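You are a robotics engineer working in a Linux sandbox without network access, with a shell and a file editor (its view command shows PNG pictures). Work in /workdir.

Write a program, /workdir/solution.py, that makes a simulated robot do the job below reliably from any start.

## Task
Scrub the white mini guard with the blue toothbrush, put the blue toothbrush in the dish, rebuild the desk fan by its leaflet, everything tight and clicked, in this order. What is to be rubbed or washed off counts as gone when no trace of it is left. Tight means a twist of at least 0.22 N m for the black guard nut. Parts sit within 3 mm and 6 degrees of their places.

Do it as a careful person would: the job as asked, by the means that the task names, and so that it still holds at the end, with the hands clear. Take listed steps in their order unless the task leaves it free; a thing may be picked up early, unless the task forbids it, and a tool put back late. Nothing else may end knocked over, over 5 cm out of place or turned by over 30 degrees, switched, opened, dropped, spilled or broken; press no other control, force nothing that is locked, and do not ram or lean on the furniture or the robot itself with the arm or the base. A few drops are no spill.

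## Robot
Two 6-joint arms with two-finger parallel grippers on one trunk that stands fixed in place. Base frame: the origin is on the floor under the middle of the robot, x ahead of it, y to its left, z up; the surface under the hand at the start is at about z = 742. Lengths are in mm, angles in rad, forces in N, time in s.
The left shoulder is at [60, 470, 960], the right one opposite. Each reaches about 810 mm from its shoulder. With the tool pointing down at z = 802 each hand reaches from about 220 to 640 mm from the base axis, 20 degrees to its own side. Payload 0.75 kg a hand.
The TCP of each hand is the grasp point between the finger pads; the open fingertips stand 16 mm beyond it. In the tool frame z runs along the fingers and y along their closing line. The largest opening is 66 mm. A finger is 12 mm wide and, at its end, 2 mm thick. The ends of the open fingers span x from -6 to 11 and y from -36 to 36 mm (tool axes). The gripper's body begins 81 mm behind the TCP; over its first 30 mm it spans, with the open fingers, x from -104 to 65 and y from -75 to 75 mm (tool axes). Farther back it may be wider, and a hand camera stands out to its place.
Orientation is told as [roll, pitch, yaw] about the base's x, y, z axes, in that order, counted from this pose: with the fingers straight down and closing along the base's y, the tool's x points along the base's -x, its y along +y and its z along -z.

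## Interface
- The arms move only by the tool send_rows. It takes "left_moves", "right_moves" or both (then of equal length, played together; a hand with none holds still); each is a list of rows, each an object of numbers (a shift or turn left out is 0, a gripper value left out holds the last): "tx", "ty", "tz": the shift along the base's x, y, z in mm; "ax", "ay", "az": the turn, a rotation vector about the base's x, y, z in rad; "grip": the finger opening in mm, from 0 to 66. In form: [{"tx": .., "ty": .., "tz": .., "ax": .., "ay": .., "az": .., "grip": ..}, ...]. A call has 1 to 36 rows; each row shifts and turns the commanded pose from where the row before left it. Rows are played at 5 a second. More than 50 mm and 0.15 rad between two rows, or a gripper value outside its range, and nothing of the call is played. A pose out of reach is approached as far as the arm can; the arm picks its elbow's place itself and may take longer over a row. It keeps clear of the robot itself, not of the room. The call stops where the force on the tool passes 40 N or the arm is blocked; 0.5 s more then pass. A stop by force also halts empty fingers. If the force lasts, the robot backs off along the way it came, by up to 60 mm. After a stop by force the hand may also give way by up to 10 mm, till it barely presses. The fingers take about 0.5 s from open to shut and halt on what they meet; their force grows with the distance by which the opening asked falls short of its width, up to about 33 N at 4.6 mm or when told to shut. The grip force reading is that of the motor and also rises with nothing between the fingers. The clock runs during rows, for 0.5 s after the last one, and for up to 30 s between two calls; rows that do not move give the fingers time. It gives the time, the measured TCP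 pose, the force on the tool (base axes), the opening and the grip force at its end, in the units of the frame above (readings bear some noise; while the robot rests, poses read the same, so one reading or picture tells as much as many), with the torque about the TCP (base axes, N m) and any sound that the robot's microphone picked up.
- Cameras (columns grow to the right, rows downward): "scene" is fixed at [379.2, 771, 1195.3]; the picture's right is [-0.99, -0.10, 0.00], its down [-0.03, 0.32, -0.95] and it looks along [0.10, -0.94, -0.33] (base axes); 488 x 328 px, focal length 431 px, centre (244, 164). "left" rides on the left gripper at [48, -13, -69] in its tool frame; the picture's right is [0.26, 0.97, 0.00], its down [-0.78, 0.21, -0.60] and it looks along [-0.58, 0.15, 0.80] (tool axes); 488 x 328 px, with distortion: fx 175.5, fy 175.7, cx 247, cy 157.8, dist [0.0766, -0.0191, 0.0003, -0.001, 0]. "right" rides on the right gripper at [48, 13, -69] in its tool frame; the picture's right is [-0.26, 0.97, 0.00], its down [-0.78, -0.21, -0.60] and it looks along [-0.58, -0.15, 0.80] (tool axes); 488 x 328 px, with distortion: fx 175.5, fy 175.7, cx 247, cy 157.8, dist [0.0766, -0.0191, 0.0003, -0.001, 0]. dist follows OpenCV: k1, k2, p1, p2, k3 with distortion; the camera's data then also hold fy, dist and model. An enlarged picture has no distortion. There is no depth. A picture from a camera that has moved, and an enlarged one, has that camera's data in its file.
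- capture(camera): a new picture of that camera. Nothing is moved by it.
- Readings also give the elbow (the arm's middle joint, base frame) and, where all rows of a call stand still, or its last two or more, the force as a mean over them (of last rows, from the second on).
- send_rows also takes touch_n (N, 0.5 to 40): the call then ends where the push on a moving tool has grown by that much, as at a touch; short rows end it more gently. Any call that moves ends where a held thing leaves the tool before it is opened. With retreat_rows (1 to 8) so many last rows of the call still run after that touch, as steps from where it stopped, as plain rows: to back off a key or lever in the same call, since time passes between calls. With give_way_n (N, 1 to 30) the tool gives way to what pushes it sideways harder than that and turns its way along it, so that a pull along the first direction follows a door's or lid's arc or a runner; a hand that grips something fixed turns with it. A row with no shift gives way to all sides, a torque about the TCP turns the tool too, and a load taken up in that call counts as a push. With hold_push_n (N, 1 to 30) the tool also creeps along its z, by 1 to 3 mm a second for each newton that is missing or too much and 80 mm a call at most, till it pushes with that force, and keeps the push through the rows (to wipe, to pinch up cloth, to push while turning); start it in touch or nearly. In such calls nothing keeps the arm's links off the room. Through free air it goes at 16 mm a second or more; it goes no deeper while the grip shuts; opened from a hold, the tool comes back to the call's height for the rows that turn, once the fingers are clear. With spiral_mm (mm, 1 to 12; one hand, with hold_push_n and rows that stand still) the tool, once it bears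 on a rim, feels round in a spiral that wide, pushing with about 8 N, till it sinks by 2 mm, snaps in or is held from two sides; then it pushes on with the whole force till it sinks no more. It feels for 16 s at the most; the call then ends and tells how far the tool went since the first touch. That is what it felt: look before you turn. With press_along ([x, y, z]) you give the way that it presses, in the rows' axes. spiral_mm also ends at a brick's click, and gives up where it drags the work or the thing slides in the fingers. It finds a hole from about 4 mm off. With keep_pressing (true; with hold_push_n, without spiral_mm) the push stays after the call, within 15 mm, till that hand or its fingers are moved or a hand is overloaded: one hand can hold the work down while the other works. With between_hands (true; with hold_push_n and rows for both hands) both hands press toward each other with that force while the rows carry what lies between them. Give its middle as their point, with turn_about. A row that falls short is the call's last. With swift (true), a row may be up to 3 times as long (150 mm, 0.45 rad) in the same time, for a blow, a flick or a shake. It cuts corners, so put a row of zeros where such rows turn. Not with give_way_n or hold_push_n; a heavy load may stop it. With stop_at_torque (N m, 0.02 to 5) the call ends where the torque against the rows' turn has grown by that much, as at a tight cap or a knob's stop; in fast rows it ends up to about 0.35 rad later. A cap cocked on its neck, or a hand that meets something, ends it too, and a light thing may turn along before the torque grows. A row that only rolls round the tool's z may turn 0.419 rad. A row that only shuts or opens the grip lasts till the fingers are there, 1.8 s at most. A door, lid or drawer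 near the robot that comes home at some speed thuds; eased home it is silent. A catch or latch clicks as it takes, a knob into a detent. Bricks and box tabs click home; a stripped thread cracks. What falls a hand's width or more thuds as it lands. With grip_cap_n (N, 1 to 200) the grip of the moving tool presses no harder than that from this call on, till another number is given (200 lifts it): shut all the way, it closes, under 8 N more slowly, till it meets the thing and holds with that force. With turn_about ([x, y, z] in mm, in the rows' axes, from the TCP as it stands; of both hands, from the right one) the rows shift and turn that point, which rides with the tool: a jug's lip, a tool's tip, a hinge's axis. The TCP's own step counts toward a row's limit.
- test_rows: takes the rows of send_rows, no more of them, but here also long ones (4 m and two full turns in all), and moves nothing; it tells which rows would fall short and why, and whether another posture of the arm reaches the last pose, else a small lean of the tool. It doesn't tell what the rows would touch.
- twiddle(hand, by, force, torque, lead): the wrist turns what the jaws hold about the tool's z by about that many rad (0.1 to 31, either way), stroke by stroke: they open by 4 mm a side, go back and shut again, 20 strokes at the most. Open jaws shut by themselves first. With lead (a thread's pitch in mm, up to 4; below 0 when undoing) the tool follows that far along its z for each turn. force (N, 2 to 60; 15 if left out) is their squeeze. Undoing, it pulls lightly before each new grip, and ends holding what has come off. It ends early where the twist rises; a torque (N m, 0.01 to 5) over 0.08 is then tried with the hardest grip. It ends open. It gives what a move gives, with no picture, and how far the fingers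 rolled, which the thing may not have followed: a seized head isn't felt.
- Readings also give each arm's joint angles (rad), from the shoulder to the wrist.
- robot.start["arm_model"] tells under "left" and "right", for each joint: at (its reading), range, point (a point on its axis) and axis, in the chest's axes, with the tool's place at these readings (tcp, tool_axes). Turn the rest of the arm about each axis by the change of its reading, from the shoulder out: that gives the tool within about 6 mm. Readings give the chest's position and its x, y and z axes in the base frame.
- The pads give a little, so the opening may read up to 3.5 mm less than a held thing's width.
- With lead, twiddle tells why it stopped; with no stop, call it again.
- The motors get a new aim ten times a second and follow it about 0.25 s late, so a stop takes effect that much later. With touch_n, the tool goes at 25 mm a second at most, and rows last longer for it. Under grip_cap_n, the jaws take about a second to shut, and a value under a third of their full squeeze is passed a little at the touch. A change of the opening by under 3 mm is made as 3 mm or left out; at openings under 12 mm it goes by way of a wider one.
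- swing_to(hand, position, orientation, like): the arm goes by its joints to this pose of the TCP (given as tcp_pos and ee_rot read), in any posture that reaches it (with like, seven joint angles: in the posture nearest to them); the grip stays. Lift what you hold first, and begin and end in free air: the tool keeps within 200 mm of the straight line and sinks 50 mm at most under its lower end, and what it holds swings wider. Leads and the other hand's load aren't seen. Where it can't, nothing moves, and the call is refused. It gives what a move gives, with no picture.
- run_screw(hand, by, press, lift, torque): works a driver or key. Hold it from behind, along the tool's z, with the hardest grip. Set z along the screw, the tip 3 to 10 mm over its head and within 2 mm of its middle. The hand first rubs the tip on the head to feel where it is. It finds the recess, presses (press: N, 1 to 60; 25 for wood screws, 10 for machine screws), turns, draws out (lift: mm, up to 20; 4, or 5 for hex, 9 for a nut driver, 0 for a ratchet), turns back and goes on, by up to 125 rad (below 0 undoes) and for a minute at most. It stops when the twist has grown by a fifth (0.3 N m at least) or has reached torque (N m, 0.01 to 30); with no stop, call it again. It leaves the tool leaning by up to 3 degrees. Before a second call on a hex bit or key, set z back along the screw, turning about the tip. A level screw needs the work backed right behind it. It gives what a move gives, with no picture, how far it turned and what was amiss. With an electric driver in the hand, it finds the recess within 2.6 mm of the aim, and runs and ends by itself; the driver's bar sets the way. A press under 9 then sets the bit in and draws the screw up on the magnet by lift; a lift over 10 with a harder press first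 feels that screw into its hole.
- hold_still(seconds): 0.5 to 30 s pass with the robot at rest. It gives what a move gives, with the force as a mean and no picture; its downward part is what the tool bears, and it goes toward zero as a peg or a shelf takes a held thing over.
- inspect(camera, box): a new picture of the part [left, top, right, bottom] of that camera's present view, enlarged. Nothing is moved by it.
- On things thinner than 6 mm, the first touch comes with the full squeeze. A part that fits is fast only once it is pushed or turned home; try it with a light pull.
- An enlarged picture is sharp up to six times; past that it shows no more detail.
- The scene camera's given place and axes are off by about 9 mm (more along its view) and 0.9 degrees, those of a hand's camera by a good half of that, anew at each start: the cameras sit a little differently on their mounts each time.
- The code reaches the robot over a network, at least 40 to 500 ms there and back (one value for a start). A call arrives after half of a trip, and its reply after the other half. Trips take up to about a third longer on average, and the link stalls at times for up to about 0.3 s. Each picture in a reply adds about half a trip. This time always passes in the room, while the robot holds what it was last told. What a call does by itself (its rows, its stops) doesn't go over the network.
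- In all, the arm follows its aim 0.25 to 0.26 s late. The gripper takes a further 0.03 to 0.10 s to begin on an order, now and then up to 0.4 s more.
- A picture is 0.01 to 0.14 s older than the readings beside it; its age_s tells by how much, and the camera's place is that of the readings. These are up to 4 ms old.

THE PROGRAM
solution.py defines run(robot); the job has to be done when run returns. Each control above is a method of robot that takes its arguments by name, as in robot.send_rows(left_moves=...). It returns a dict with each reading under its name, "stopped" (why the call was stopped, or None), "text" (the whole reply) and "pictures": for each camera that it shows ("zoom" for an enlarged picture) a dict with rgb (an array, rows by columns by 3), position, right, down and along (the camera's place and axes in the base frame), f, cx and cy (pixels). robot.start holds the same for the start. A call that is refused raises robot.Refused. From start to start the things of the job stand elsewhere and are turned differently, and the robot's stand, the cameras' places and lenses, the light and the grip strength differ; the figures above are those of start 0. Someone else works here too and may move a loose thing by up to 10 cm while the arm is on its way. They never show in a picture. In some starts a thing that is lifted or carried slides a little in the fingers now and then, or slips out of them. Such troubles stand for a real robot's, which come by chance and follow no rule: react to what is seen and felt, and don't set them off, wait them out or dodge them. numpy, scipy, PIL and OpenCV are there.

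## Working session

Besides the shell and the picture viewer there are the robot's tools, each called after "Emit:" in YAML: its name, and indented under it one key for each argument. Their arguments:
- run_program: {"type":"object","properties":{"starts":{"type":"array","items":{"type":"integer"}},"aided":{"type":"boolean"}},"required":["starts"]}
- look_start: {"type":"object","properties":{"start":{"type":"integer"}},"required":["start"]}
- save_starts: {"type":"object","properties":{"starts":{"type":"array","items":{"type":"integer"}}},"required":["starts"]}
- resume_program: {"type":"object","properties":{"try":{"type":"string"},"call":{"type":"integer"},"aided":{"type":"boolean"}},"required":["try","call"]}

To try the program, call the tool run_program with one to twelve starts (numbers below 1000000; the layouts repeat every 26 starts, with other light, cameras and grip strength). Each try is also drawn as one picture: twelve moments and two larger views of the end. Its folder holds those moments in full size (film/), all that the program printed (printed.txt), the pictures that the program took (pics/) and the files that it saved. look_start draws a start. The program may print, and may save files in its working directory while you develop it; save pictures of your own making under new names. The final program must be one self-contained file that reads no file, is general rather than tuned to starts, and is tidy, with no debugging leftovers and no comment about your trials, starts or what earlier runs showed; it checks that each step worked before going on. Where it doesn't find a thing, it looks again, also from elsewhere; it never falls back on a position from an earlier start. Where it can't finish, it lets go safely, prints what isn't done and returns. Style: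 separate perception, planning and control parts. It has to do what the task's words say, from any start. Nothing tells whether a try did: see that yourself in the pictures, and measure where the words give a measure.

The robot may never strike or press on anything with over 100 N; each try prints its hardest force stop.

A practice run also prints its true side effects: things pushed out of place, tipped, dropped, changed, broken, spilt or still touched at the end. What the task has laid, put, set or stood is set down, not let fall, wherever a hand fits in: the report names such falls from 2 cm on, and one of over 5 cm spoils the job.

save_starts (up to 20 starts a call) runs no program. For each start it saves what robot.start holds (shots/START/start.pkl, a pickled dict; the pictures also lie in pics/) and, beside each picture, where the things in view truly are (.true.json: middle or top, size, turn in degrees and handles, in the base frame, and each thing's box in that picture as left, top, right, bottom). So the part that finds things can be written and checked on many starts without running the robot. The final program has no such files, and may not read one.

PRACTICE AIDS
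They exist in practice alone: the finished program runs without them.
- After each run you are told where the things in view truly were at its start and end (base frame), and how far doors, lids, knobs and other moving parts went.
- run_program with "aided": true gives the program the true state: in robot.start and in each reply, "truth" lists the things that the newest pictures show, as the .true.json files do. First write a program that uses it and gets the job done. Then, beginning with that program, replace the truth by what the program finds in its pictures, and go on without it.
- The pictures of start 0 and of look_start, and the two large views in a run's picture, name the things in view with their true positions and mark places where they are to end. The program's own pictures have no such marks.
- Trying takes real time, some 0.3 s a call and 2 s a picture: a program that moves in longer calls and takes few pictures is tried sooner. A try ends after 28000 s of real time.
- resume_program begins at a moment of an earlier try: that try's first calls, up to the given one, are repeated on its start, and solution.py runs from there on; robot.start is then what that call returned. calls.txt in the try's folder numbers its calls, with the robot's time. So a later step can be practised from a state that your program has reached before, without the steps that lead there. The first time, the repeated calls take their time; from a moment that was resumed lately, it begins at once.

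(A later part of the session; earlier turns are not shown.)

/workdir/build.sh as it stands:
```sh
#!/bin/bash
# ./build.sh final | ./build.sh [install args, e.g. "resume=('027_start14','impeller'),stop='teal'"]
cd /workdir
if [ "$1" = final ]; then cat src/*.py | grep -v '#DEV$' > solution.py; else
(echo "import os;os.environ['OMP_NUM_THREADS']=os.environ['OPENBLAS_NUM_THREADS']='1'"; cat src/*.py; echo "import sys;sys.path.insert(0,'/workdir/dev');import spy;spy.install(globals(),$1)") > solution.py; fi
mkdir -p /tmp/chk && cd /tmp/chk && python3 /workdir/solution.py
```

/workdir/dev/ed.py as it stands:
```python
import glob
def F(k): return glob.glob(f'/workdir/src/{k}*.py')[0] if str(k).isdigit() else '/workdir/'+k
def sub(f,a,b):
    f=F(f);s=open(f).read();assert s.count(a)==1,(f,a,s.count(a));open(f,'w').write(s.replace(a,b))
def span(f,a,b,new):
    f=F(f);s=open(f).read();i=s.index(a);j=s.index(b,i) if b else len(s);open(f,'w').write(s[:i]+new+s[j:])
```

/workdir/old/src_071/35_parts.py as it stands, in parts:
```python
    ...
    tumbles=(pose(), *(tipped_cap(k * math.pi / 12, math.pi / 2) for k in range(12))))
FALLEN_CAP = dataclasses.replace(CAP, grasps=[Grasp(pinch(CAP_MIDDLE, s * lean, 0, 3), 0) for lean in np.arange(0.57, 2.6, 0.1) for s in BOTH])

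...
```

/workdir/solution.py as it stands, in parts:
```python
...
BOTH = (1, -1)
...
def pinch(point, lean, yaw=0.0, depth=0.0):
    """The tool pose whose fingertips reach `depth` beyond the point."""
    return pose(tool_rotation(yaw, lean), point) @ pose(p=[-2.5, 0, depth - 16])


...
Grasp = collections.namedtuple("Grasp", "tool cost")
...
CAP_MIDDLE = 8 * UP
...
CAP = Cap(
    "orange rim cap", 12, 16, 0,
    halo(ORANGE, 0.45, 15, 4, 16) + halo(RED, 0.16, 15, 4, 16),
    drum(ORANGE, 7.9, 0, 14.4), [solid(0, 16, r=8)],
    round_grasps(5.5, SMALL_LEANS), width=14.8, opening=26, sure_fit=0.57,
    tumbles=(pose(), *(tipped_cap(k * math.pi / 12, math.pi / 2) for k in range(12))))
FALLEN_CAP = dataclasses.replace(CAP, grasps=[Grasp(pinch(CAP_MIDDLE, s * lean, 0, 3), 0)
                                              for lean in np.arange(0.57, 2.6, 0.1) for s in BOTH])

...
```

View /workdir/v/a.png

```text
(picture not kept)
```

```bash
cd /workdir/dev; cat > /tmp/e.py <<'E'
from ed import *
sub(35,'''FALLEN_CAP = dataclasses.replace(CAP, grasps=[Grasp(pinch(CAP_MIDDLE, s * lean, 0, 3), 0) for lean in np.arange(0.57, 2.6, 0.1) for s in BOTH])''',
'''FALLEN_CAP = dataclasses.replace(CAP, grasps=[Grasp(pinch(CAP_MIDDLE, s * lean, 0, 3), 0)
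                                              for lean in np.arange(0.57, 2.6, 0.1) for s in BOTH])''')
E
python3 - < /tmp/e.py; python3 dry.py "" 3 17 2>&1 | cut -c1-150 | tail -3; cd ..; ./build.sh final; wc solution.py; grep -n "say(\|DEV\|open(\|import " solution.py; awk 'length>140' solution.py | wc -l; python3 -m pyflakes solution.py 2>&1 | head; cp solution.py old/solution_073.py; cp -r src old/src_073
```

```text
    else: dry(int(a),seed)
              ~~~^^^
ValueError: invalid literal for int() with base 10: ''
  2476  14565 119940 solution.py
3:import collections
4:import contextlib
5:import dataclasses
6:import functools
7:import itertools
8:import math
10:import cv2
11:import numpy as np
12:from scipy import ndimage, sparse
13:from scipy.sparse.csgraph import connected_components
14:from scipy.spatial import ConvexHull
15:from scipy.spatial.distance import cdist
16:from scipy.spatial.transform import Rotation
0
python3.13: No module named pyflakes
```

Emit:
run_program:
  starts: [218,219,220,221,222,223,224,225,226,227,228,229]

```text
start 218: the program ran to its end; ended at 1472 s after 970 calls; force stops 0; side effects: none; picture: runs/073_start218/film.png
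truly, at the start (base frame, mm): blue toothbrush middle [491.0, -348.0, 759.0], turned -179.0 degrees; white mini guard middle [422.0, 47.0, 769.0], turned -87.0 degrees; dish top [325.0, -221.0, 746.0], turned -90.0 degrees; teal front guard middle [675.0, -211.0, 765.0], turned -180.0 degrees; black guard nut middle [647.0, 189.0, 749.0], turned 98.0 degrees; yellow impeller middle [663.0, 62.0, 762.0], turned -82.0 degrees; orange rim cap middle [498.0, 201.0, 750.0], turned 112.0 degrees; orange rim cap middle [543.0, -243.0, 750.0], turned 94.0 degrees; dish middle [325.0, -221.0, 748.0], turned -90.0 degrees; yellow shaft cap middle [368.0, 251.0, 753.0], turned 90.0 degrees; brass thumb nut middle [315.0, 250.0, 749.0], turned 90.0 degrees; brass thumb nut middle [315.0, 302.0, 749.0], turned 90.0 degrees; white thermal fuse middle [368.0, 306.0, 754.0], turned -90.0 degrees; front motor shield middle [450.0, 281.0, 756.0], turned -90.0 degrees; rotor middle [565.0, 271.0, 820.0], turned 90.0 degrees; brass thumb nut middle [315.0, 354.0, 749.0], turned 90.0 degrees
truly, at the end (base frame, mm): blue toothbrush middle [326.0, -218.0, 752.0], turned 89.0 degrees; white mini guard middle [446.0, -195.0, 864.0], turned -90.0 degrees; dish top [325.0, -221.0, 746.0], turned -90.0 degrees; teal front guard middle [446.0, -196.0, 898.0], turned -90.0 degrees; black guard nut middle [445.0, -196.0, 846.0], turned -38.0 degrees; yellow impeller middle [442.0, -193.0, 877.0], turned -173.0 degrees; orange rim cap middle [559.0, -195.0, 887.0], turned 60.0 degrees; orange rim cap middle [333.0, -196.0, 887.0], turned 88.0 degrees; brass thumb nut middle [315.0, 406.0, 749.0], turned 90.0 degrees; blue bearing cover middle [380.0, 454.0, 754.0], turned 90.0 degrees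; brass thumb nut middle [315.0, 354.0, 749.0], turned 90.0 degrees; black capacitor middle [377.0, 368.0, 757.0], turned -90.0 degrees; brass thumb nut middle [315.0, 302.0, 749.0], turned 90.0 degrees; white thermal fuse middle [368.0, 306.0, 754.0], turned -90.0 degrees; rear motor frame middle [490.0, 466.0, 796.0], turned -90.0 degrees; brown plug middle [475.0, -579.0, 770.0], turned 90.0 degrees
Trying to scrub the white guard: the right hand was stopped: stopped in row 4 (right hand): the held thing left the tool; the commanded pose is now the measured one.
The job is done.

start 219: the program ran to its end; ended at 1571 s after 808 calls; force stops 0; side effects: none; picture: runs/073_start219/film.png
truly, at the start (base frame, mm): blue toothbrush middle [430.0, -298.0, 759.0], turned 179.0 degrees; white mini guard middle [377.0, 119.0, 769.0], turned -90.0 degrees; dish top [275.0, -171.0, 746.0], turned -90.0 degrees; teal front guard middle [625.0, -161.0, 765.0], turned -180.0 degrees; black guard nut middle [471.0, -24.0, 749.0], turned 179.0 degrees; yellow impeller middle [629.0, 151.0, 762.0], turned 106.0 degrees; orange rim cap middle [558.0, 32.0, 750.0], turned 113.0 degrees; orange rim cap middle [369.0, -60.0, 750.0], turned 166.0 degrees; dish middle [275.0, -171.0, 748.0], turned -90.0 degrees; yellow shaft cap middle [318.0, 301.0, 753.0], turned 90.0 degrees; brass thumb nut middle [265.0, 300.0, 749.0], turned 90.0 degrees; brush rest middle [401.0, -297.0, 752.0], turned -91.0 degrees; brass thumb nut middle [265.0, 352.0, 749.0], turned 90.0 degrees; front motor shield middle [400.0, 331.0, 756.0], turned -90.0 degrees; white thermal fuse middle [318.0, 356.0, 754.0], turned -90.0 degrees; rotor middle [515.0, 321.0, 820.0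], turned 90.0 degrees
truly, at the end (base frame, mm): blue toothbrush middle [277.0, -168.0, 752.0], turned 90.0 degrees; white mini guard middle [396.0, -147.0, 864.0], turned 90.0 degrees; dish top [275.0, -171.0, 746.0], turned -90.0 degrees; teal front guard middle [396.0, -147.0, 898.0], turned -90.0 degrees; black guard nut middle [395.0, -146.0, 846.0], turned 95.0 degrees; yellow impeller middle [397.0, -142.0, 877.0], turned 101.0 degrees; orange rim cap middle [509.0, -147.0, 887.0], turned -19.0 degrees; orange rim cap middle [283.0, -147.0, 887.0], turned 64.0 degrees; black capacitor middle [327.0, 418.0, 757.0], turned -90.0 degrees; blue bearing cover middle [330.0, 504.0, 754.0], turned 90.0 degrees; brass thumb nut middle [265.0, 404.0, 749.0], turned 90.0 degrees; white thermal fuse middle [318.0, 356.0, 754.0], turned -90.0 degrees; rear motor frame middle [440.0, 516.0, 796.0], turned -90.0 degrees; brown lead middle [443.0, -436.0, 751.0]; front motor shield middle [400.0, 331.0, 756.0], turned -90.0 degrees; brown plug middle [461.0, -529.0, 770.0], turned 90.0 degrees
The job is done.

start 220: the program ran to its end; ended at 1456 s after 797 calls; force stops 0; side effects: none; picture: runs/073_start220/film.png
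truly, at the start (base frame, mm): blue toothbrush middle [467.0, -208.0, 759.0], turned -177.0 degrees; white mini guard middle [404.0, 180.0, 769.0], turned -12.0 degrees; dish top [325.0, -121.0, 746.0], turned -90.0 degrees; teal front guard middle [675.0, -111.0, 765.0], turned -180.0 degrees; black guard nut middle [655.0, 269.0, 749.0], turned -15.0 degrees; yellow impeller middle [645.0, 113.0, 762.0], turned -8.0 degrees; orange rim cap middle [442.0, 11.0, 750.0], turned 53.0 degrees; orange rim cap middle [484.0, -7.0, 750.0], turned 56.0 degrees; dish middle [325.0, -121.0, 748.0], turned -90.0 degrees; brush rest middle [438.0, -210.0, 752.0], turned -87.0 degrees; brass thumb nut middle [315.0, 350.0, 749.0], turned 90.0 degrees; yellow shaft cap middle [368.0, 351.0, 753.0], turned 90.0 degrees; brass thumb nut middle [315.0, 402.0, 749.0], turned 90.0 degrees; white thermal fuse middle [368.0, 406.0, 754.0], turned -90.0 degrees; front motor shield middle [450.0, 381.0, 756.0], turned -90.0 degrees
truly, at the end (base frame, mm): blue toothbrush middle [329.0, -117.0, 752.0], turned 88.0 degrees; white mini guard middle [446.0, -96.0, 864.0], turned 91.0 degrees; dish top [325.0, -121.0, 746.0], turned -90.0 degrees; teal front guard middle [447.0, -96.0, 898.0], turned 91.0 degrees; black guard nut middle [445.0, -96.0, 846.0], turned -68.0 degrees; yellow impeller middle [446.0, -100.0, 877.0], turned -31.0 degrees; orange rim cap middle [559.0, -95.0, 887.0], turned -12.0 degrees; orange rim cap middle [333.0, -97.0, 887.0], turned 115.0 degrees; black capacitor middle [377.0, 468.0, 757.0], turned -90.0 degrees; brass thumb nut middle [315.0, 402.0, 749.0], turned 90.0 degrees; white thermal fuse middle [368.0, 406.0, 754.0], turned -90.0 degrees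; brass thumb nut middle [315.0, 350.0, 749.0], turned 90.0 degrees; yellow shaft cap middle [368.0, 351.0, 753.0], turned 90.0 degrees; brown plug middle [475.0, -479.0, 770.0], turned 90.0 degrees; front motor shield middle [450.0, 381.0, 756.0], turned -90.0 degrees; brown plug middle [511.0, -479.0, 770.0], turned 90.0 degrees
Trying to mount the teal guard: the teal front guard is not where it was.
The job is done.

start 221: the program ran to its end; ended at 1208 s after 785 calls; force stops 0; side effects: none; picture: runs/073_start221/film.png
truly, at the start (base frame, mm): blue toothbrush middle [433.0, -293.0, 759.0], turned 177.0 degrees; white mini guard middle [385.0, 119.0, 769.0], turned 84.0 degrees; dish top [275.0, -171.0, 746.0], turned -90.0 degrees; teal front guard middle [625.0, -161.0, 765.0], turned -180.0 degrees; black guard nut middle [670.0, 237.0, 749.0], turned -35.0 degrees; yellow impeller middle [637.0, 93.0, 762.0], turned 110.0 degrees; orange rim cap middle [423.0, -43.0, 750.0], turned -26.0 degrees; orange rim cap middle [382.0, -33.0, 750.0], turned 84.0 degrees; rotor middle [515.0, 321.0, 820.0], turned 90.0 degrees; front motor shield middle [400.0, 331.0, 756.0], turned -90.0 degrees; drilled block middle [515.0, 321.0, 764.0], turned 90.0 degrees; yellow shaft cap middle [318.0, 301.0, 753.0], turned 90.0 degrees; white thermal fuse middle [318.0, 356.0, 754.0], turned -90.0 degrees; brass thumb nut middle [265.0, 300.0, 749.0], turned 90.0 degrees; black capacitor middle [327.0, 418.0, 757.0], turned -90.0 degrees; dish middle [275.0, -171.0, 748.0], turned -90.0 degrees
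truly, at the end (base frame, mm): blue toothbrush middle [282.0, -167.0, 752.0], turned 87.0 degrees; white mini guard middle [395.0, -146.0, 864.0], turned -89.0 degrees; dish top [275.0, -171.0, 746.0], turned -90.0 degrees; teal front guard middle [395.0, -146.0, 898.0], turned -88.0 degrees; black guard nut middle [395.0, -146.0, 846.0], turned -112.0 degrees; yellow impeller middle [398.0, -143.0, 877.0], turned 90.0 degrees; orange rim cap middle [282.0, -149.0, 887.0], turned -69.0 degrees; orange rim cap middle [508.0, -143.0, 887.0], turned 31.0 degrees; black capacitor middle [327.0, 418.0, 757.0], turned -90.0 degrees; brass thumb nut middle [265.0, 404.0, 749.0], turned 90.0 degrees; white thermal fuse middle [318.0, 356.0, 754.0], turned -90.0 degrees; brass thumb nut middle [265.0, 352.0, 749.0], turned 90.0 degrees; brown plug middle [425.0, -529.0, 770.0], turned 90.0 degrees; rear motor frame middle [440.0, 516.0, 796.0], turned -90.0 degrees; yellow shaft cap middle [318.0, 301.0, 753.0], turned 90.0 degrees; front motor shield middle [400.0, 331.0, 756.0], turned -90.0 degrees
The job is done.

start 222: the program did not end by itself; ended at 69 s after 76 calls; force stops 0; side effects: none; picture: runs/073_start222/film.png
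truly, at the start (base frame, mm): blue toothbrush middle [474.0, -308.0, 759.0], turned -179.0 degrees; white mini guard middle [372.0, 59.0, 769.0], turned -15.0 degrees; dish top [325.0, -221.0, 746.0], turned -90.0 degrees; teal front guard middle [675.0, -211.0, 765.0], turned -180.0 degrees; black guard nut middle [643.0, 171.0, 749.0], turned -83.0 degrees; yellow impeller middle [624.0, 33.0, 762.0], turned 115.0 degrees; orange rim cap middle [529.0, -155.0, 750.0], turned 61.0 degrees; orange rim cap middle [405.0, -120.0, 750.0], turned -88.0 degrees; dish middle [325.0, -221.0, 748.0], turned -90.0 degrees; yellow shaft cap middle [368.0, 251.0, 753.0], turned 90.0 degrees; brass thumb nut middle [315.0, 250.0, 749.0], turned 90.0 degrees; front motor shield middle [450.0, 281.0, 756.0], turned -90.0 degrees; white thermal fuse middle [368.0, 306.0, 754.0], turned -90.0 degrees; brass thumb nut middle [315.0, 302.0, 749.0], turned 90.0 degrees; rotor middle [565.0, 271.0, 820.0], turned 90.0 degrees; brush rest middle [445.0, -308.0, 752.0], turned -89.0 degrees
truly, at the end (base frame, mm): blue toothbrush middle [474.0, -308.0, 759.0], turned -179.0 degrees; white mini guard middle [372.0, 59.0, 769.0], turned -15.0 degrees; dish top [325.0, -221.0, 746.0], turned -90.0 degrees; teal front guard middle [675.0, -211.0, 765.0], turned -180.0 degrees; black guard nut middle [643.0, 171.0, 749.0], turned -83.0 degrees; yellow impeller middle [624.0, 33.0, 762.0], turned 115.0 degrees; orange rim cap middle [529.0, -155.0, 750.0], turned 61.0 degrees; orange rim cap middle [405.0, -120.0, 750.0], turned -88.0 degrees; brass thumb nut middle [315.0, 406.0, 749.0], turned 90.0 degrees; blue bearing cover middle [380.0, 454.0, 754.0], turned 90.0 degrees;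 black capacitor middle [377.0, 368.0, 757.0], turned -90.0 degrees; brass thumb nut middle [315.0, 354.0, 749.0], turned 90.0 degrees; brass thumb nut middle [315.0, 302.0, 749.0], turned 90.0 degrees; white thermal fuse middle [368.0, 306.0, 754.0], turned -90.0 degrees; rear motor frame middle [490.0, 466.0, 796.0], turned -90.0 degrees; brown plug middle [475.0, -579.0, 770.0], turned 90.0 degrees

start 223: the program ran to its end; ended at 1332 s after 769 calls; force stops 0; side effects: none; picture: runs/073_start223/film.png
truly, at the start (base frame, mm): blue toothbrush middle [419.0, -282.0, 759.0], turned -177.0 degrees; white mini guard middle [383.0, 91.0, 769.0], turned -93.0 degrees; dish top [275.0, -171.0, 746.0], turned -90.0 degrees; teal front guard middle [625.0, -161.0, 765.0], turned -180.0 degrees; black guard nut middle [578.0, 242.0, 749.0], turned 134.0 degrees; yellow impeller middle [637.0, 85.0, 762.0], turned 111.0 degrees; orange rim cap middle [343.0, -69.0, 750.0], turned 154.0 degrees; orange rim cap middle [399.0, 267.0, 750.0], turned 2.0 degrees; dish middle [275.0, -171.0, 748.0], turned -90.0 degrees; yellow shaft cap middle [318.0, 301.0, 753.0], turned 90.0 degrees; brass thumb nut middle [265.0, 300.0, 749.0], turned 90.0 degrees; brush rest middle [390.0, -284.0, 752.0], turned -87.0 degrees; front motor shield middle [400.0, 331.0, 756.0], turned -90.0 degrees; rotor middle [515.0, 321.0, 820.0], turned 90.0 degrees; white thermal fuse middle [318.0, 356.0, 754.0], turned -90.0 degrees; brass thumb nut middle [265.0, 352.0, 749.0], turned 90.0 degrees
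truly, at the end (base frame, mm): blue toothbrush middle [277.0, -168.0, 752.0], turned 89.0 degrees; white mini guard middle [395.0, -146.0, 864.0], turned 91.0 degrees; dish top [275.0, -171.0, 746.0], turned -90.0 degrees; teal front guard middle [395.0, -146.0, 898.0], turned -89.0 degrees; black guard nut middle [395.0, -146.0, 846.0], turned -10.0 degrees; yellow impeller middle [398.0, -143.0, 877.0], turned 87.0 degrees; orange rim cap middle [282.0, -147.0, 887.0], turned 39.0 degrees; orange rim cap middle [508.0, -145.0, 887.0], turned 2.0 degrees; white thermal fuse middle [318.0, 356.0, 754.0], turned -90.0 degrees; brown plug middle [425.0, -529.0, 770.0], turned 90.0 degrees; brass thumb nut middle [265.0, 352.0, 749.0], turned 90.0 degrees; brown lead middle [443.0, -436.0, 751.0]; brown plug middle [461.0, -529.0, 770.0], turned 90.0 degrees; front motor shield middle [400.0, 331.0, 756.0], turned -90.0 degrees; yellow shaft cap middle [318.0, 301.0, 753.0], turned 90.0 degrees; brass thumb nut middle [265.0, 300.0, 749.0], turned 90.0 degrees
The job is done.

start 224: the program ran to its end; ended at 1239 s after 799 calls; force stops 0; side effects: none; picture: runs/073_start224/film.png
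truly, at the start (base frame, mm): blue toothbrush middle [425.0, -289.0, 759.0], turned -176.0 degrees; white mini guard middle [392.0, 104.0, 769.0], turned -92.0 degrees; dish top [275.0, -171.0, 746.0], turned -90.0 degrees; teal front guard middle [625.0, -161.0, 765.0], turned -180.0 degrees; black guard nut middle [391.0, -51.0, 749.0], turned 108.0 degrees; yellow impeller middle [622.0, 117.0, 762.0], turned 95.0 degrees; orange rim cap middle [487.0, -97.0, 750.0], turned -170.0 degrees; orange rim cap middle [294.0, -32.0, 750.0], turned 84.0 degrees; dish middle [275.0, -171.0, 748.0], turned -90.0 degrees; brush rest middle [396.0, -291.0, 752.0], turned -86.0 degrees; yellow shaft cap middle [318.0, 301.0, 753.0], turned 90.0 degrees; brass thumb nut middle [265.0, 300.0, 749.0], turned 90.0 degrees; brown lead middle [443.0, -436.0, 751.0]; blue lead middle [515.0, -436.0, 751.0]; front motor shield middle [400.0, 331.0, 756.0], turned -90.0 degrees; brass thumb nut middle [265.0, 352.0, 749.0], turned 90.0 degrees
truly, at the end (base frame, mm): blue toothbrush middle [280.0, -169.0, 752.0], turned 87.0 degrees; white mini guard middle [395.0, -147.0, 864.0], turned 90.0 degrees; dish top [275.0, -171.0, 746.0], turned -90.0 degrees; teal front guard middle [394.0, -147.0, 898.0], turned -90.0 degrees; black guard nut middle [395.0, -146.0, 846.0], turned -33.0 degrees; yellow impeller middle [398.0, -143.0, 877.0], turned 90.0 degrees; orange rim cap middle [282.0, -147.0, 887.0], turned -151.0 degrees; orange rim cap middle [508.0, -147.0, 887.0], turned -179.0 degrees; black capacitor middle [327.0, 418.0, 757.0], turned -90.0 degrees; brass thumb nut middle [265.0, 404.0, 749.0], turned 90.0 degrees; white thermal fuse middle [318.0, 356.0, 754.0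], turned -90.0 degrees; front motor shield middle [400.0, 331.0, 756.0], turned -90.0 degrees; brown lead middle [443.0, -436.0, 751.0]; rotor middle [515.0, 321.0, 820.0], turned 90.0 degrees; brush rest middle [396.0, -291.0, 752.0], turned -86.0 degrees; blue lead middle [515.0, -436.0, 751.0]
The job is done.

start 225: the program ran to its end; ended at 2780 s after 1451 calls; force stops 0; side effects: none; picture: runs/073_start225/film.png
truly, at the start (base frame, mm): blue toothbrush middle [536.0, -195.0, 759.0], turned 180.0 degrees; white mini guard middle [402.0, 223.0, 769.0], turned 101.0 degrees; dish top [325.0, -71.0, 746.0], turned -90.0 degrees; teal front guard middle [675.0, -61.0, 765.0], turned -180.0 degrees; black guard nut middle [585.0, 303.0, 749.0], turned 90.0 degrees; yellow impeller middle [687.0, 193.0, 762.0], turned 110.0 degrees; orange rim cap middle [473.0, 62.0, 750.0], turned -20.0 degrees; orange rim cap middle [405.0, 56.0, 750.0], turned -76.0 degrees; dish middle [325.0, -71.0, 748.0], turned -90.0 degrees; yellow shaft cap middle [368.0, 401.0, 753.0], turned 90.0 degrees; brass thumb nut middle [315.0, 400.0, 749.0], turned 90.0 degrees; front motor shield middle [450.0, 431.0, 756.0], turned -90.0 degrees; white thermal fuse middle [368.0, 456.0, 754.0], turned -90.0 degrees; brush rest middle [507.0, -194.0, 752.0], turned -90.0 degrees; rotor middle [565.0, 421.0, 820.0], turned 90.0 degrees; brass thumb nut middle [315.0, 452.0, 749.0], turned 90.0 degrees
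truly, at the end (base frame, mm): blue toothbrush middle [334.0, -69.0, 752.0], turned 85.0 degrees; white mini guard middle [444.0, -46.0, 864.0], turned 89.0 degrees; dish top [325.0, -71.0, 746.0], turned -90.0 degrees; teal front guard middle [443.0, -45.0, 898.0], turned -91.0 degrees; black guard nut middle [445.0, -46.0, 846.0], turned 114.0 degrees; yellow impeller middle [449.0, -43.0, 877.0], turned 80.0 degrees; orange rim cap middle [331.0, -44.0, 887.0], turned 98.0 degrees; orange rim cap middle [557.0, -47.0, 887.0], turned -150.0 degrees; brass thumb nut middle [315.0, 400.0, 749.0], turned 90.0 degrees; white thermal fuse middle [368.0, 456.0, 754.0], turned -90.0 degrees; yellow shaft cap middle [368.0, 401.0, 753.0], turned 90.0 degrees; black capacitor middle [377.0, 518.0, 757.0], turned -90.0 degrees; brown plug middle [475.0, -429.0, 770.0], turned 90.0 degrees; front motor shield middle [450.0, 431.0, 756.0], turned -90.0 degrees; blue bearing cover middle [380.0, 604.0, 754.0], turned 90.0 degrees; brown plug middle [511.0, -429.0, 770.0], turned 90.0 degrees
Trying to mount the teal guard: the teal front guard is not where it was.
Trying to click the far rim cap on: the orange rim cap has shifted too far in the fingers.
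Trying to click the far rim cap on: the orange rim cap has shifted too far in the fingers.
Trying to click the near rim cap on: the left hand was stopped: stopped in row 9 (left hand): the held thing left the tool; the commanded pose is now the measured one.
The job is done.

start 226: the program ran to its end; ended at 1455 s after 859 calls; force stops 0; side effects: none; picture: runs/073_start226/film.png
truly, at the start (base frame, mm): blue toothbrush middle [470.0, -290.0, 759.0], turned -172.0 degrees; white mini guard middle [405.0, 95.0, 769.0], turned 92.0 degrees; dish top [325.0, -221.0, 746.0], turned -90.0 degrees; teal front guard middle [675.0, -211.0, 765.0], turned -180.0 degrees; black guard nut middle [663.0, 190.0, 749.0], turned 43.0 degrees; yellow impeller middle [651.0, 40.0, 762.0], turned 50.0 degrees; orange rim cap middle [542.0, -95.0, 750.0], turned 40.0 degrees; orange rim cap middle [418.0, -94.0, 750.0], turned 155.0 degrees; dish middle [325.0, -221.0, 748.0], turned -90.0 degrees; brush rest middle [441.0, -294.0, 752.0], turned -82.0 degrees; yellow shaft cap middle [368.0, 251.0, 753.0], turned 90.0 degrees; brass thumb nut middle [315.0, 250.0, 749.0], turned 90.0 degrees; brass thumb nut middle [315.0, 302.0, 749.0], turned 90.0 degrees; white thermal fuse middle [368.0, 306.0, 754.0], turned -90.0 degrees; front motor shield middle [450.0, 281.0, 756.0], turned -90.0 degrees; rotor middle [565.0, 271.0, 820.0], turned 90.0 degrees
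truly, at the end (base frame, mm): blue toothbrush middle [333.0, -216.0, 752.0], turned 87.0 degrees; white mini guard middle [445.0, -195.0, 864.0], turned 90.0 degrees; dish top [325.0, -221.0, 746.0], turned -90.0 degrees; teal front guard middle [445.0, -196.0, 898.0], turned -90.0 degrees; black guard nut middle [445.0, -196.0, 846.0], turned -86.0 degrees; yellow impeller middle [445.0, -200.0, 877.0], turned -41.0 degrees; orange rim cap middle [332.0, -196.0, 887.0], turned -9.0 degrees; orange rim cap middle [558.0, -194.0, 887.0], turned 96.0 degrees; blue bearing cover middle [380.0, 454.0, 754.0], turned 90.0 degrees; brass thumb nut middle [315.0, 354.0, 749.0], turned 90.0 degrees; black capacitor middle [377.0, 368.0, 757.0], turned -90.0 degrees; brass thumb nut middle [315.0, 302.0, 749.0], turned 90.0 degrees; white thermal fuse middle [368.0, 306.0, 754.0], turned -90.0 degrees; rear motor frame middle [490.0, 466.0, 796.0], turned -90.0 degrees; brown lead middle [493.0, -486.0, 751.0]; brass thumb nut middle [315.0, 250.0, 749.0], turned 90.0 degrees
The job is done.

start 227: the program ran to its end; ended at 1548 s after 919 calls; force stops 0; side effects: none; picture: runs/073_start227/film.png
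truly, at the start (base frame, mm): blue toothbrush middle [479.0, -236.0, 759.0], turned -180.0 degrees; white mini guard middle [416.0, 162.0, 769.0], turned -84.0 degrees; dish top [325.0, -121.0, 746.0], turned -90.0 degrees; teal front guard middle [675.0, -111.0, 765.0], turned -180.0 degrees; black guard nut middle [617.0, 301.0, 749.0], turned 94.0 degrees; yellow impeller middle [661.0, 140.0, 762.0], turned 113.0 degrees; orange rim cap middle [525.0, 15.0, 750.0], turned 49.0 degrees; orange rim cap middle [387.0, -186.0, 750.0], turned 120.0 degrees; dish middle [325.0, -121.0, 748.0], turned -90.0 degrees; brush rest middle [450.0, -236.0, 752.0], turned -90.0 degrees; yellow shaft cap middle [368.0, 351.0, 753.0], turned 90.0 degrees; brass thumb nut middle [315.0, 350.0, 749.0], turned 90.0 degrees; white thermal fuse middle [368.0, 406.0, 754.0], turned -90.0 degrees; front motor shield middle [450.0, 381.0, 756.0], turned -90.0 degrees; brass thumb nut middle [315.0, 402.0, 749.0], turned 90.0 degrees; rotor middle [565.0, 371.0, 820.0], turned 90.0 degrees
truly, at the end (base frame, mm): blue toothbrush middle [330.0, -119.0, 752.0], turned 88.0 degrees; white mini guard middle [444.0, -95.0, 864.0], turned -90.0 degrees; dish top [325.0, -121.0, 746.0], turned -90.0 degrees; teal front guard middle [443.0, -95.0, 898.0], turned -90.0 degrees; black guard nut middle [445.0, -96.0, 846.0], turned -44.0 degrees; yellow impeller middle [448.0, -93.0, 877.0], turned 90.0 degrees; orange rim cap middle [331.0, -95.0, 887.0], turned 96.0 degrees; orange rim cap middle [557.0, -95.0, 887.0], turned 67.0 degrees; brass thumb nut middle [315.0, 402.0, 749.0], turned 90.0 degrees; white thermal fuse middle [368.0, 406.0, 754.0], turned -90.0 degrees; brass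 thumb nut middle [315.0, 350.0, 749.0], turned 90.0 degrees; yellow shaft cap middle [368.0, 351.0, 753.0], turned 90.0 degrees; brown plug middle [475.0, -479.0, 770.0], turned 90.0 degrees; front motor shield middle [450.0, 381.0, 756.0], turned -90.0 degrees; brown plug middle [511.0, -479.0, 770.0], turned 90.0 degrees; brown lead middle [493.0, -386.0, 751.0]
Trying to put the toothbrush in the dish: the blue toothbrush is not where it was.
Trying to mount the teal guard: the teal front guard is not where it was.
The job is done.

start 228: the program ran to its end; ended at 1642 s after 838 calls; force stops 0; side effects: none; picture: runs/073_start228/film.png
truly, at the start (base frame, mm): blue toothbrush middle [418.0, -278.0, 759.0], turned 168.0 degrees; white mini guard middle [397.0, 97.0, 769.0], turned -89.0 degrees; dish top [275.0, -171.0, 746.0], turned -90.0 degrees; teal front guard middle [625.0, -161.0, 765.0], turned -180.0 degrees; black guard nut middle [648.0, 239.0, 749.0], turned -15.0 degrees; yellow impeller middle [625.0, 99.0, 762.0], turned 102.0 degrees; orange rim cap middle [480.0, 232.0, 750.0], turned 132.0 degrees; orange rim cap middle [374.0, -214.0, 750.0], turned -34.0 degrees; dish middle [275.0, -171.0, 748.0], turned -90.0 degrees; brush rest middle [389.0, -272.0, 752.0], turned -102.0 degrees; yellow shaft cap middle [318.0, 301.0, 753.0], turned 90.0 degrees; brass thumb nut middle [265.0, 300.0, 749.0], turned 90.0 degrees; front motor shield middle [400.0, 331.0, 756.0], turned -90.0 degrees; rotor middle [515.0, 321.0, 820.0], turned 90.0 degrees; white thermal fuse middle [318.0, 356.0, 754.0], turned -90.0 degrees; brass thumb nut middle [265.0, 352.0, 749.0], turned 90.0 degrees
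truly, at the end (base frame, mm): blue toothbrush middle [279.0, -168.0, 752.0], turned 88.0 degrees; white mini guard middle [396.0, -146.0, 864.0], turned 90.0 degrees; dish top [275.0, -172.0, 746.0], turned -90.0 degrees; teal front guard middle [396.0, -145.0, 898.0], turned -90.0 degrees; black guard nut middle [395.0, -146.0, 846.0], turned -139.0 degrees; yellow impeller middle [398.0, -143.0, 877.0], turned 88.0 degrees; orange rim cap middle [509.0, -146.0, 887.0], turned 97.0 degrees; orange rim cap middle [283.0, -145.0, 887.0], turned -76.0 degrees; black capacitor middle [327.0, 418.0, 757.0], turned -90.0 degrees; blue bearing cover middle [330.0, 504.0, 754.0], turned 90.0 degrees; white thermal fuse middle [318.0, 356.0, 754.0], turned -90.0 degrees; brass thumb nut middle [265.0, 352.0, 749.0], turned 90.0 degrees; rear motor frame middle [440.0, 516.0, 796.0], turned -90.0 degrees; brown lead middle [443.0, -436.0, 751.0]; brown plug middle [461.0, -529.0, 770.0], turned 90.0 degrees; front motor shield middle [400.0, 331.0, 756.0], turned -90.0 degrees
Trying to mount the white guard: the right hand was stopped: stopped in row 9 (right hand): the held thing left the tool; the commanded pose is now the measured one.
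Trying to mount the teal guard: the right hand was stopped: stopped in row 5 (right hand): the held thing left the tool; the commanded pose is now the measured one.
The job is done.

start 229: the program ran to its end; ended at 1624 s after 904 calls; force stops 0; side effects: none; picture: runs/073_start229/film.png
truly, at the start (base frame, mm): blue toothbrush middle [470.0, -199.0, 759.0], turned -172.0 degrees; white mini guard middle [410.0, 176.0, 769.0], turned -81.0 degrees; dish top [325.0, -121.0, 746.0], turned -90.0 degrees; teal front guard middle [675.0, -111.0, 765.0], turned -180.0 degrees; black guard nut middle [606.0, 262.0, 749.0], turned 88.0 degrees; yellow impeller middle [667.0, 122.0, 762.0], turned 108.0 degrees; orange rim cap middle [681.0, 313.0, 750.0], turned 97.0 degrees; orange rim cap middle [538.0, -61.0, 750.0], turned -43.0 degrees; rotor middle [565.0, 371.0, 820.0], turned 90.0 degrees; front motor shield middle [450.0, 381.0, 756.0], turned -90.0 degrees; yellow shaft cap middle [368.0, 351.0, 753.0], turned 90.0 degrees; white thermal fuse middle [368.0, 406.0, 754.0], turned -90.0 degrees; brass thumb nut middle [315.0, 350.0, 749.0], turned 90.0 degrees; brass thumb nut middle [315.0, 402.0, 749.0], turned 90.0 degrees; drilled block middle [565.0, 371.0, 764.0], turned 90.0 degrees; black capacitor middle [377.0, 468.0, 757.0], turned -90.0 degrees
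truly, at the end (base frame, mm): blue toothbrush middle [331.0, -118.0, 752.0], turned 86.0 degrees; white mini guard middle [445.0, -96.0, 864.0], turned -90.0 degrees; dish top [325.0, -121.0, 746.0], turned -90.0 degrees; teal front guard middle [445.0, -96.0, 898.0], turned 90.0 degrees; black guard nut middle [445.0, -96.0, 846.0], turned -35.0 degrees; yellow impeller middle [448.0, -93.0, 877.0], turned 89.0 degrees; orange rim cap middle [558.0, -96.0, 887.0], turned -61.0 degrees; orange rim cap middle [332.0, -96.0, 887.0], turned -13.0 degrees; brass thumb nut middle [315.0, 402.0, 749.0], turned 90.0 degrees; white thermal fuse middle [368.0, 406.0, 754.0], turned -90.0 degrees; brass thumb nut middle [315.0, 350.0, 749.0], turned 90.0 degrees; yellow shaft cap middle [368.0, 351.0, 753.0], turned 90.0 degrees; brown plug middle [475.0, -479.0, 770.0], turned 90.0 degrees; front motor shield middle [450.0, 381.0, 756.0], turned -90.0 degrees; brown plug middle [511.0, -479.0, 770.0], turned 90.0 degrees; brown lead middle [493.0, -386.0, 751.0]
Trying to scrub the white guard: the blue toothbrush is not where it was.
The job is done.
```

```bash
cd /workdir; for d in runs/073_*; do echo "# $d"; cut -c1-170 $d/printed.txt; done
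```

```text
# runs/073_start218
Trying to scrub the white guard: the right hand was stopped: stopped in row 4 (right hand): the held thing left the tool; the commanded pose is now the measured one.
The job is done.
# runs/073_start219
The job is done.
# runs/073_start220
Trying to mount the teal guard: the teal front guard is not where it was.
The job is done.
# runs/073_start221
The job is done.
# runs/073_start222
# runs/073_start223
The job is done.
# runs/073_start224
The job is done.
# runs/073_start225
Trying to mount the teal guard: the teal front guard is not where it was.
Trying to click the far rim cap on: the orange rim cap has shifted too far in the fingers.
Trying to click the far rim cap on: the orange rim cap has shifted too far in the fingers.
Trying to click the near rim cap on: the left hand was stopped: stopped in row 9 (left hand): the held thing left the tool; the commanded pose is now the measured one.
The job is done.
# runs/073_start226
The job is done.
# runs/073_start227
Trying to put the toothbrush in the dish: the blue toothbrush is not where it was.
Trying to mount the teal guard: the teal front guard is not where it was.
The job is done.
# runs/073_start228
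Trying to mount the white guard: the right hand was stopped: stopped in row 9 (right hand): the held thing left the tool; the commanded pose is now the measured one.
Trying to mount the teal guard: the right hand was stopped: stopped in row 5 (right hand): the held thing left the tool; the commanded pose is now the measured one.
The job is done.
# runs/073_start229
Trying to scrub the white guard: the blue toothbrush is not where it was.
The job is done.
```

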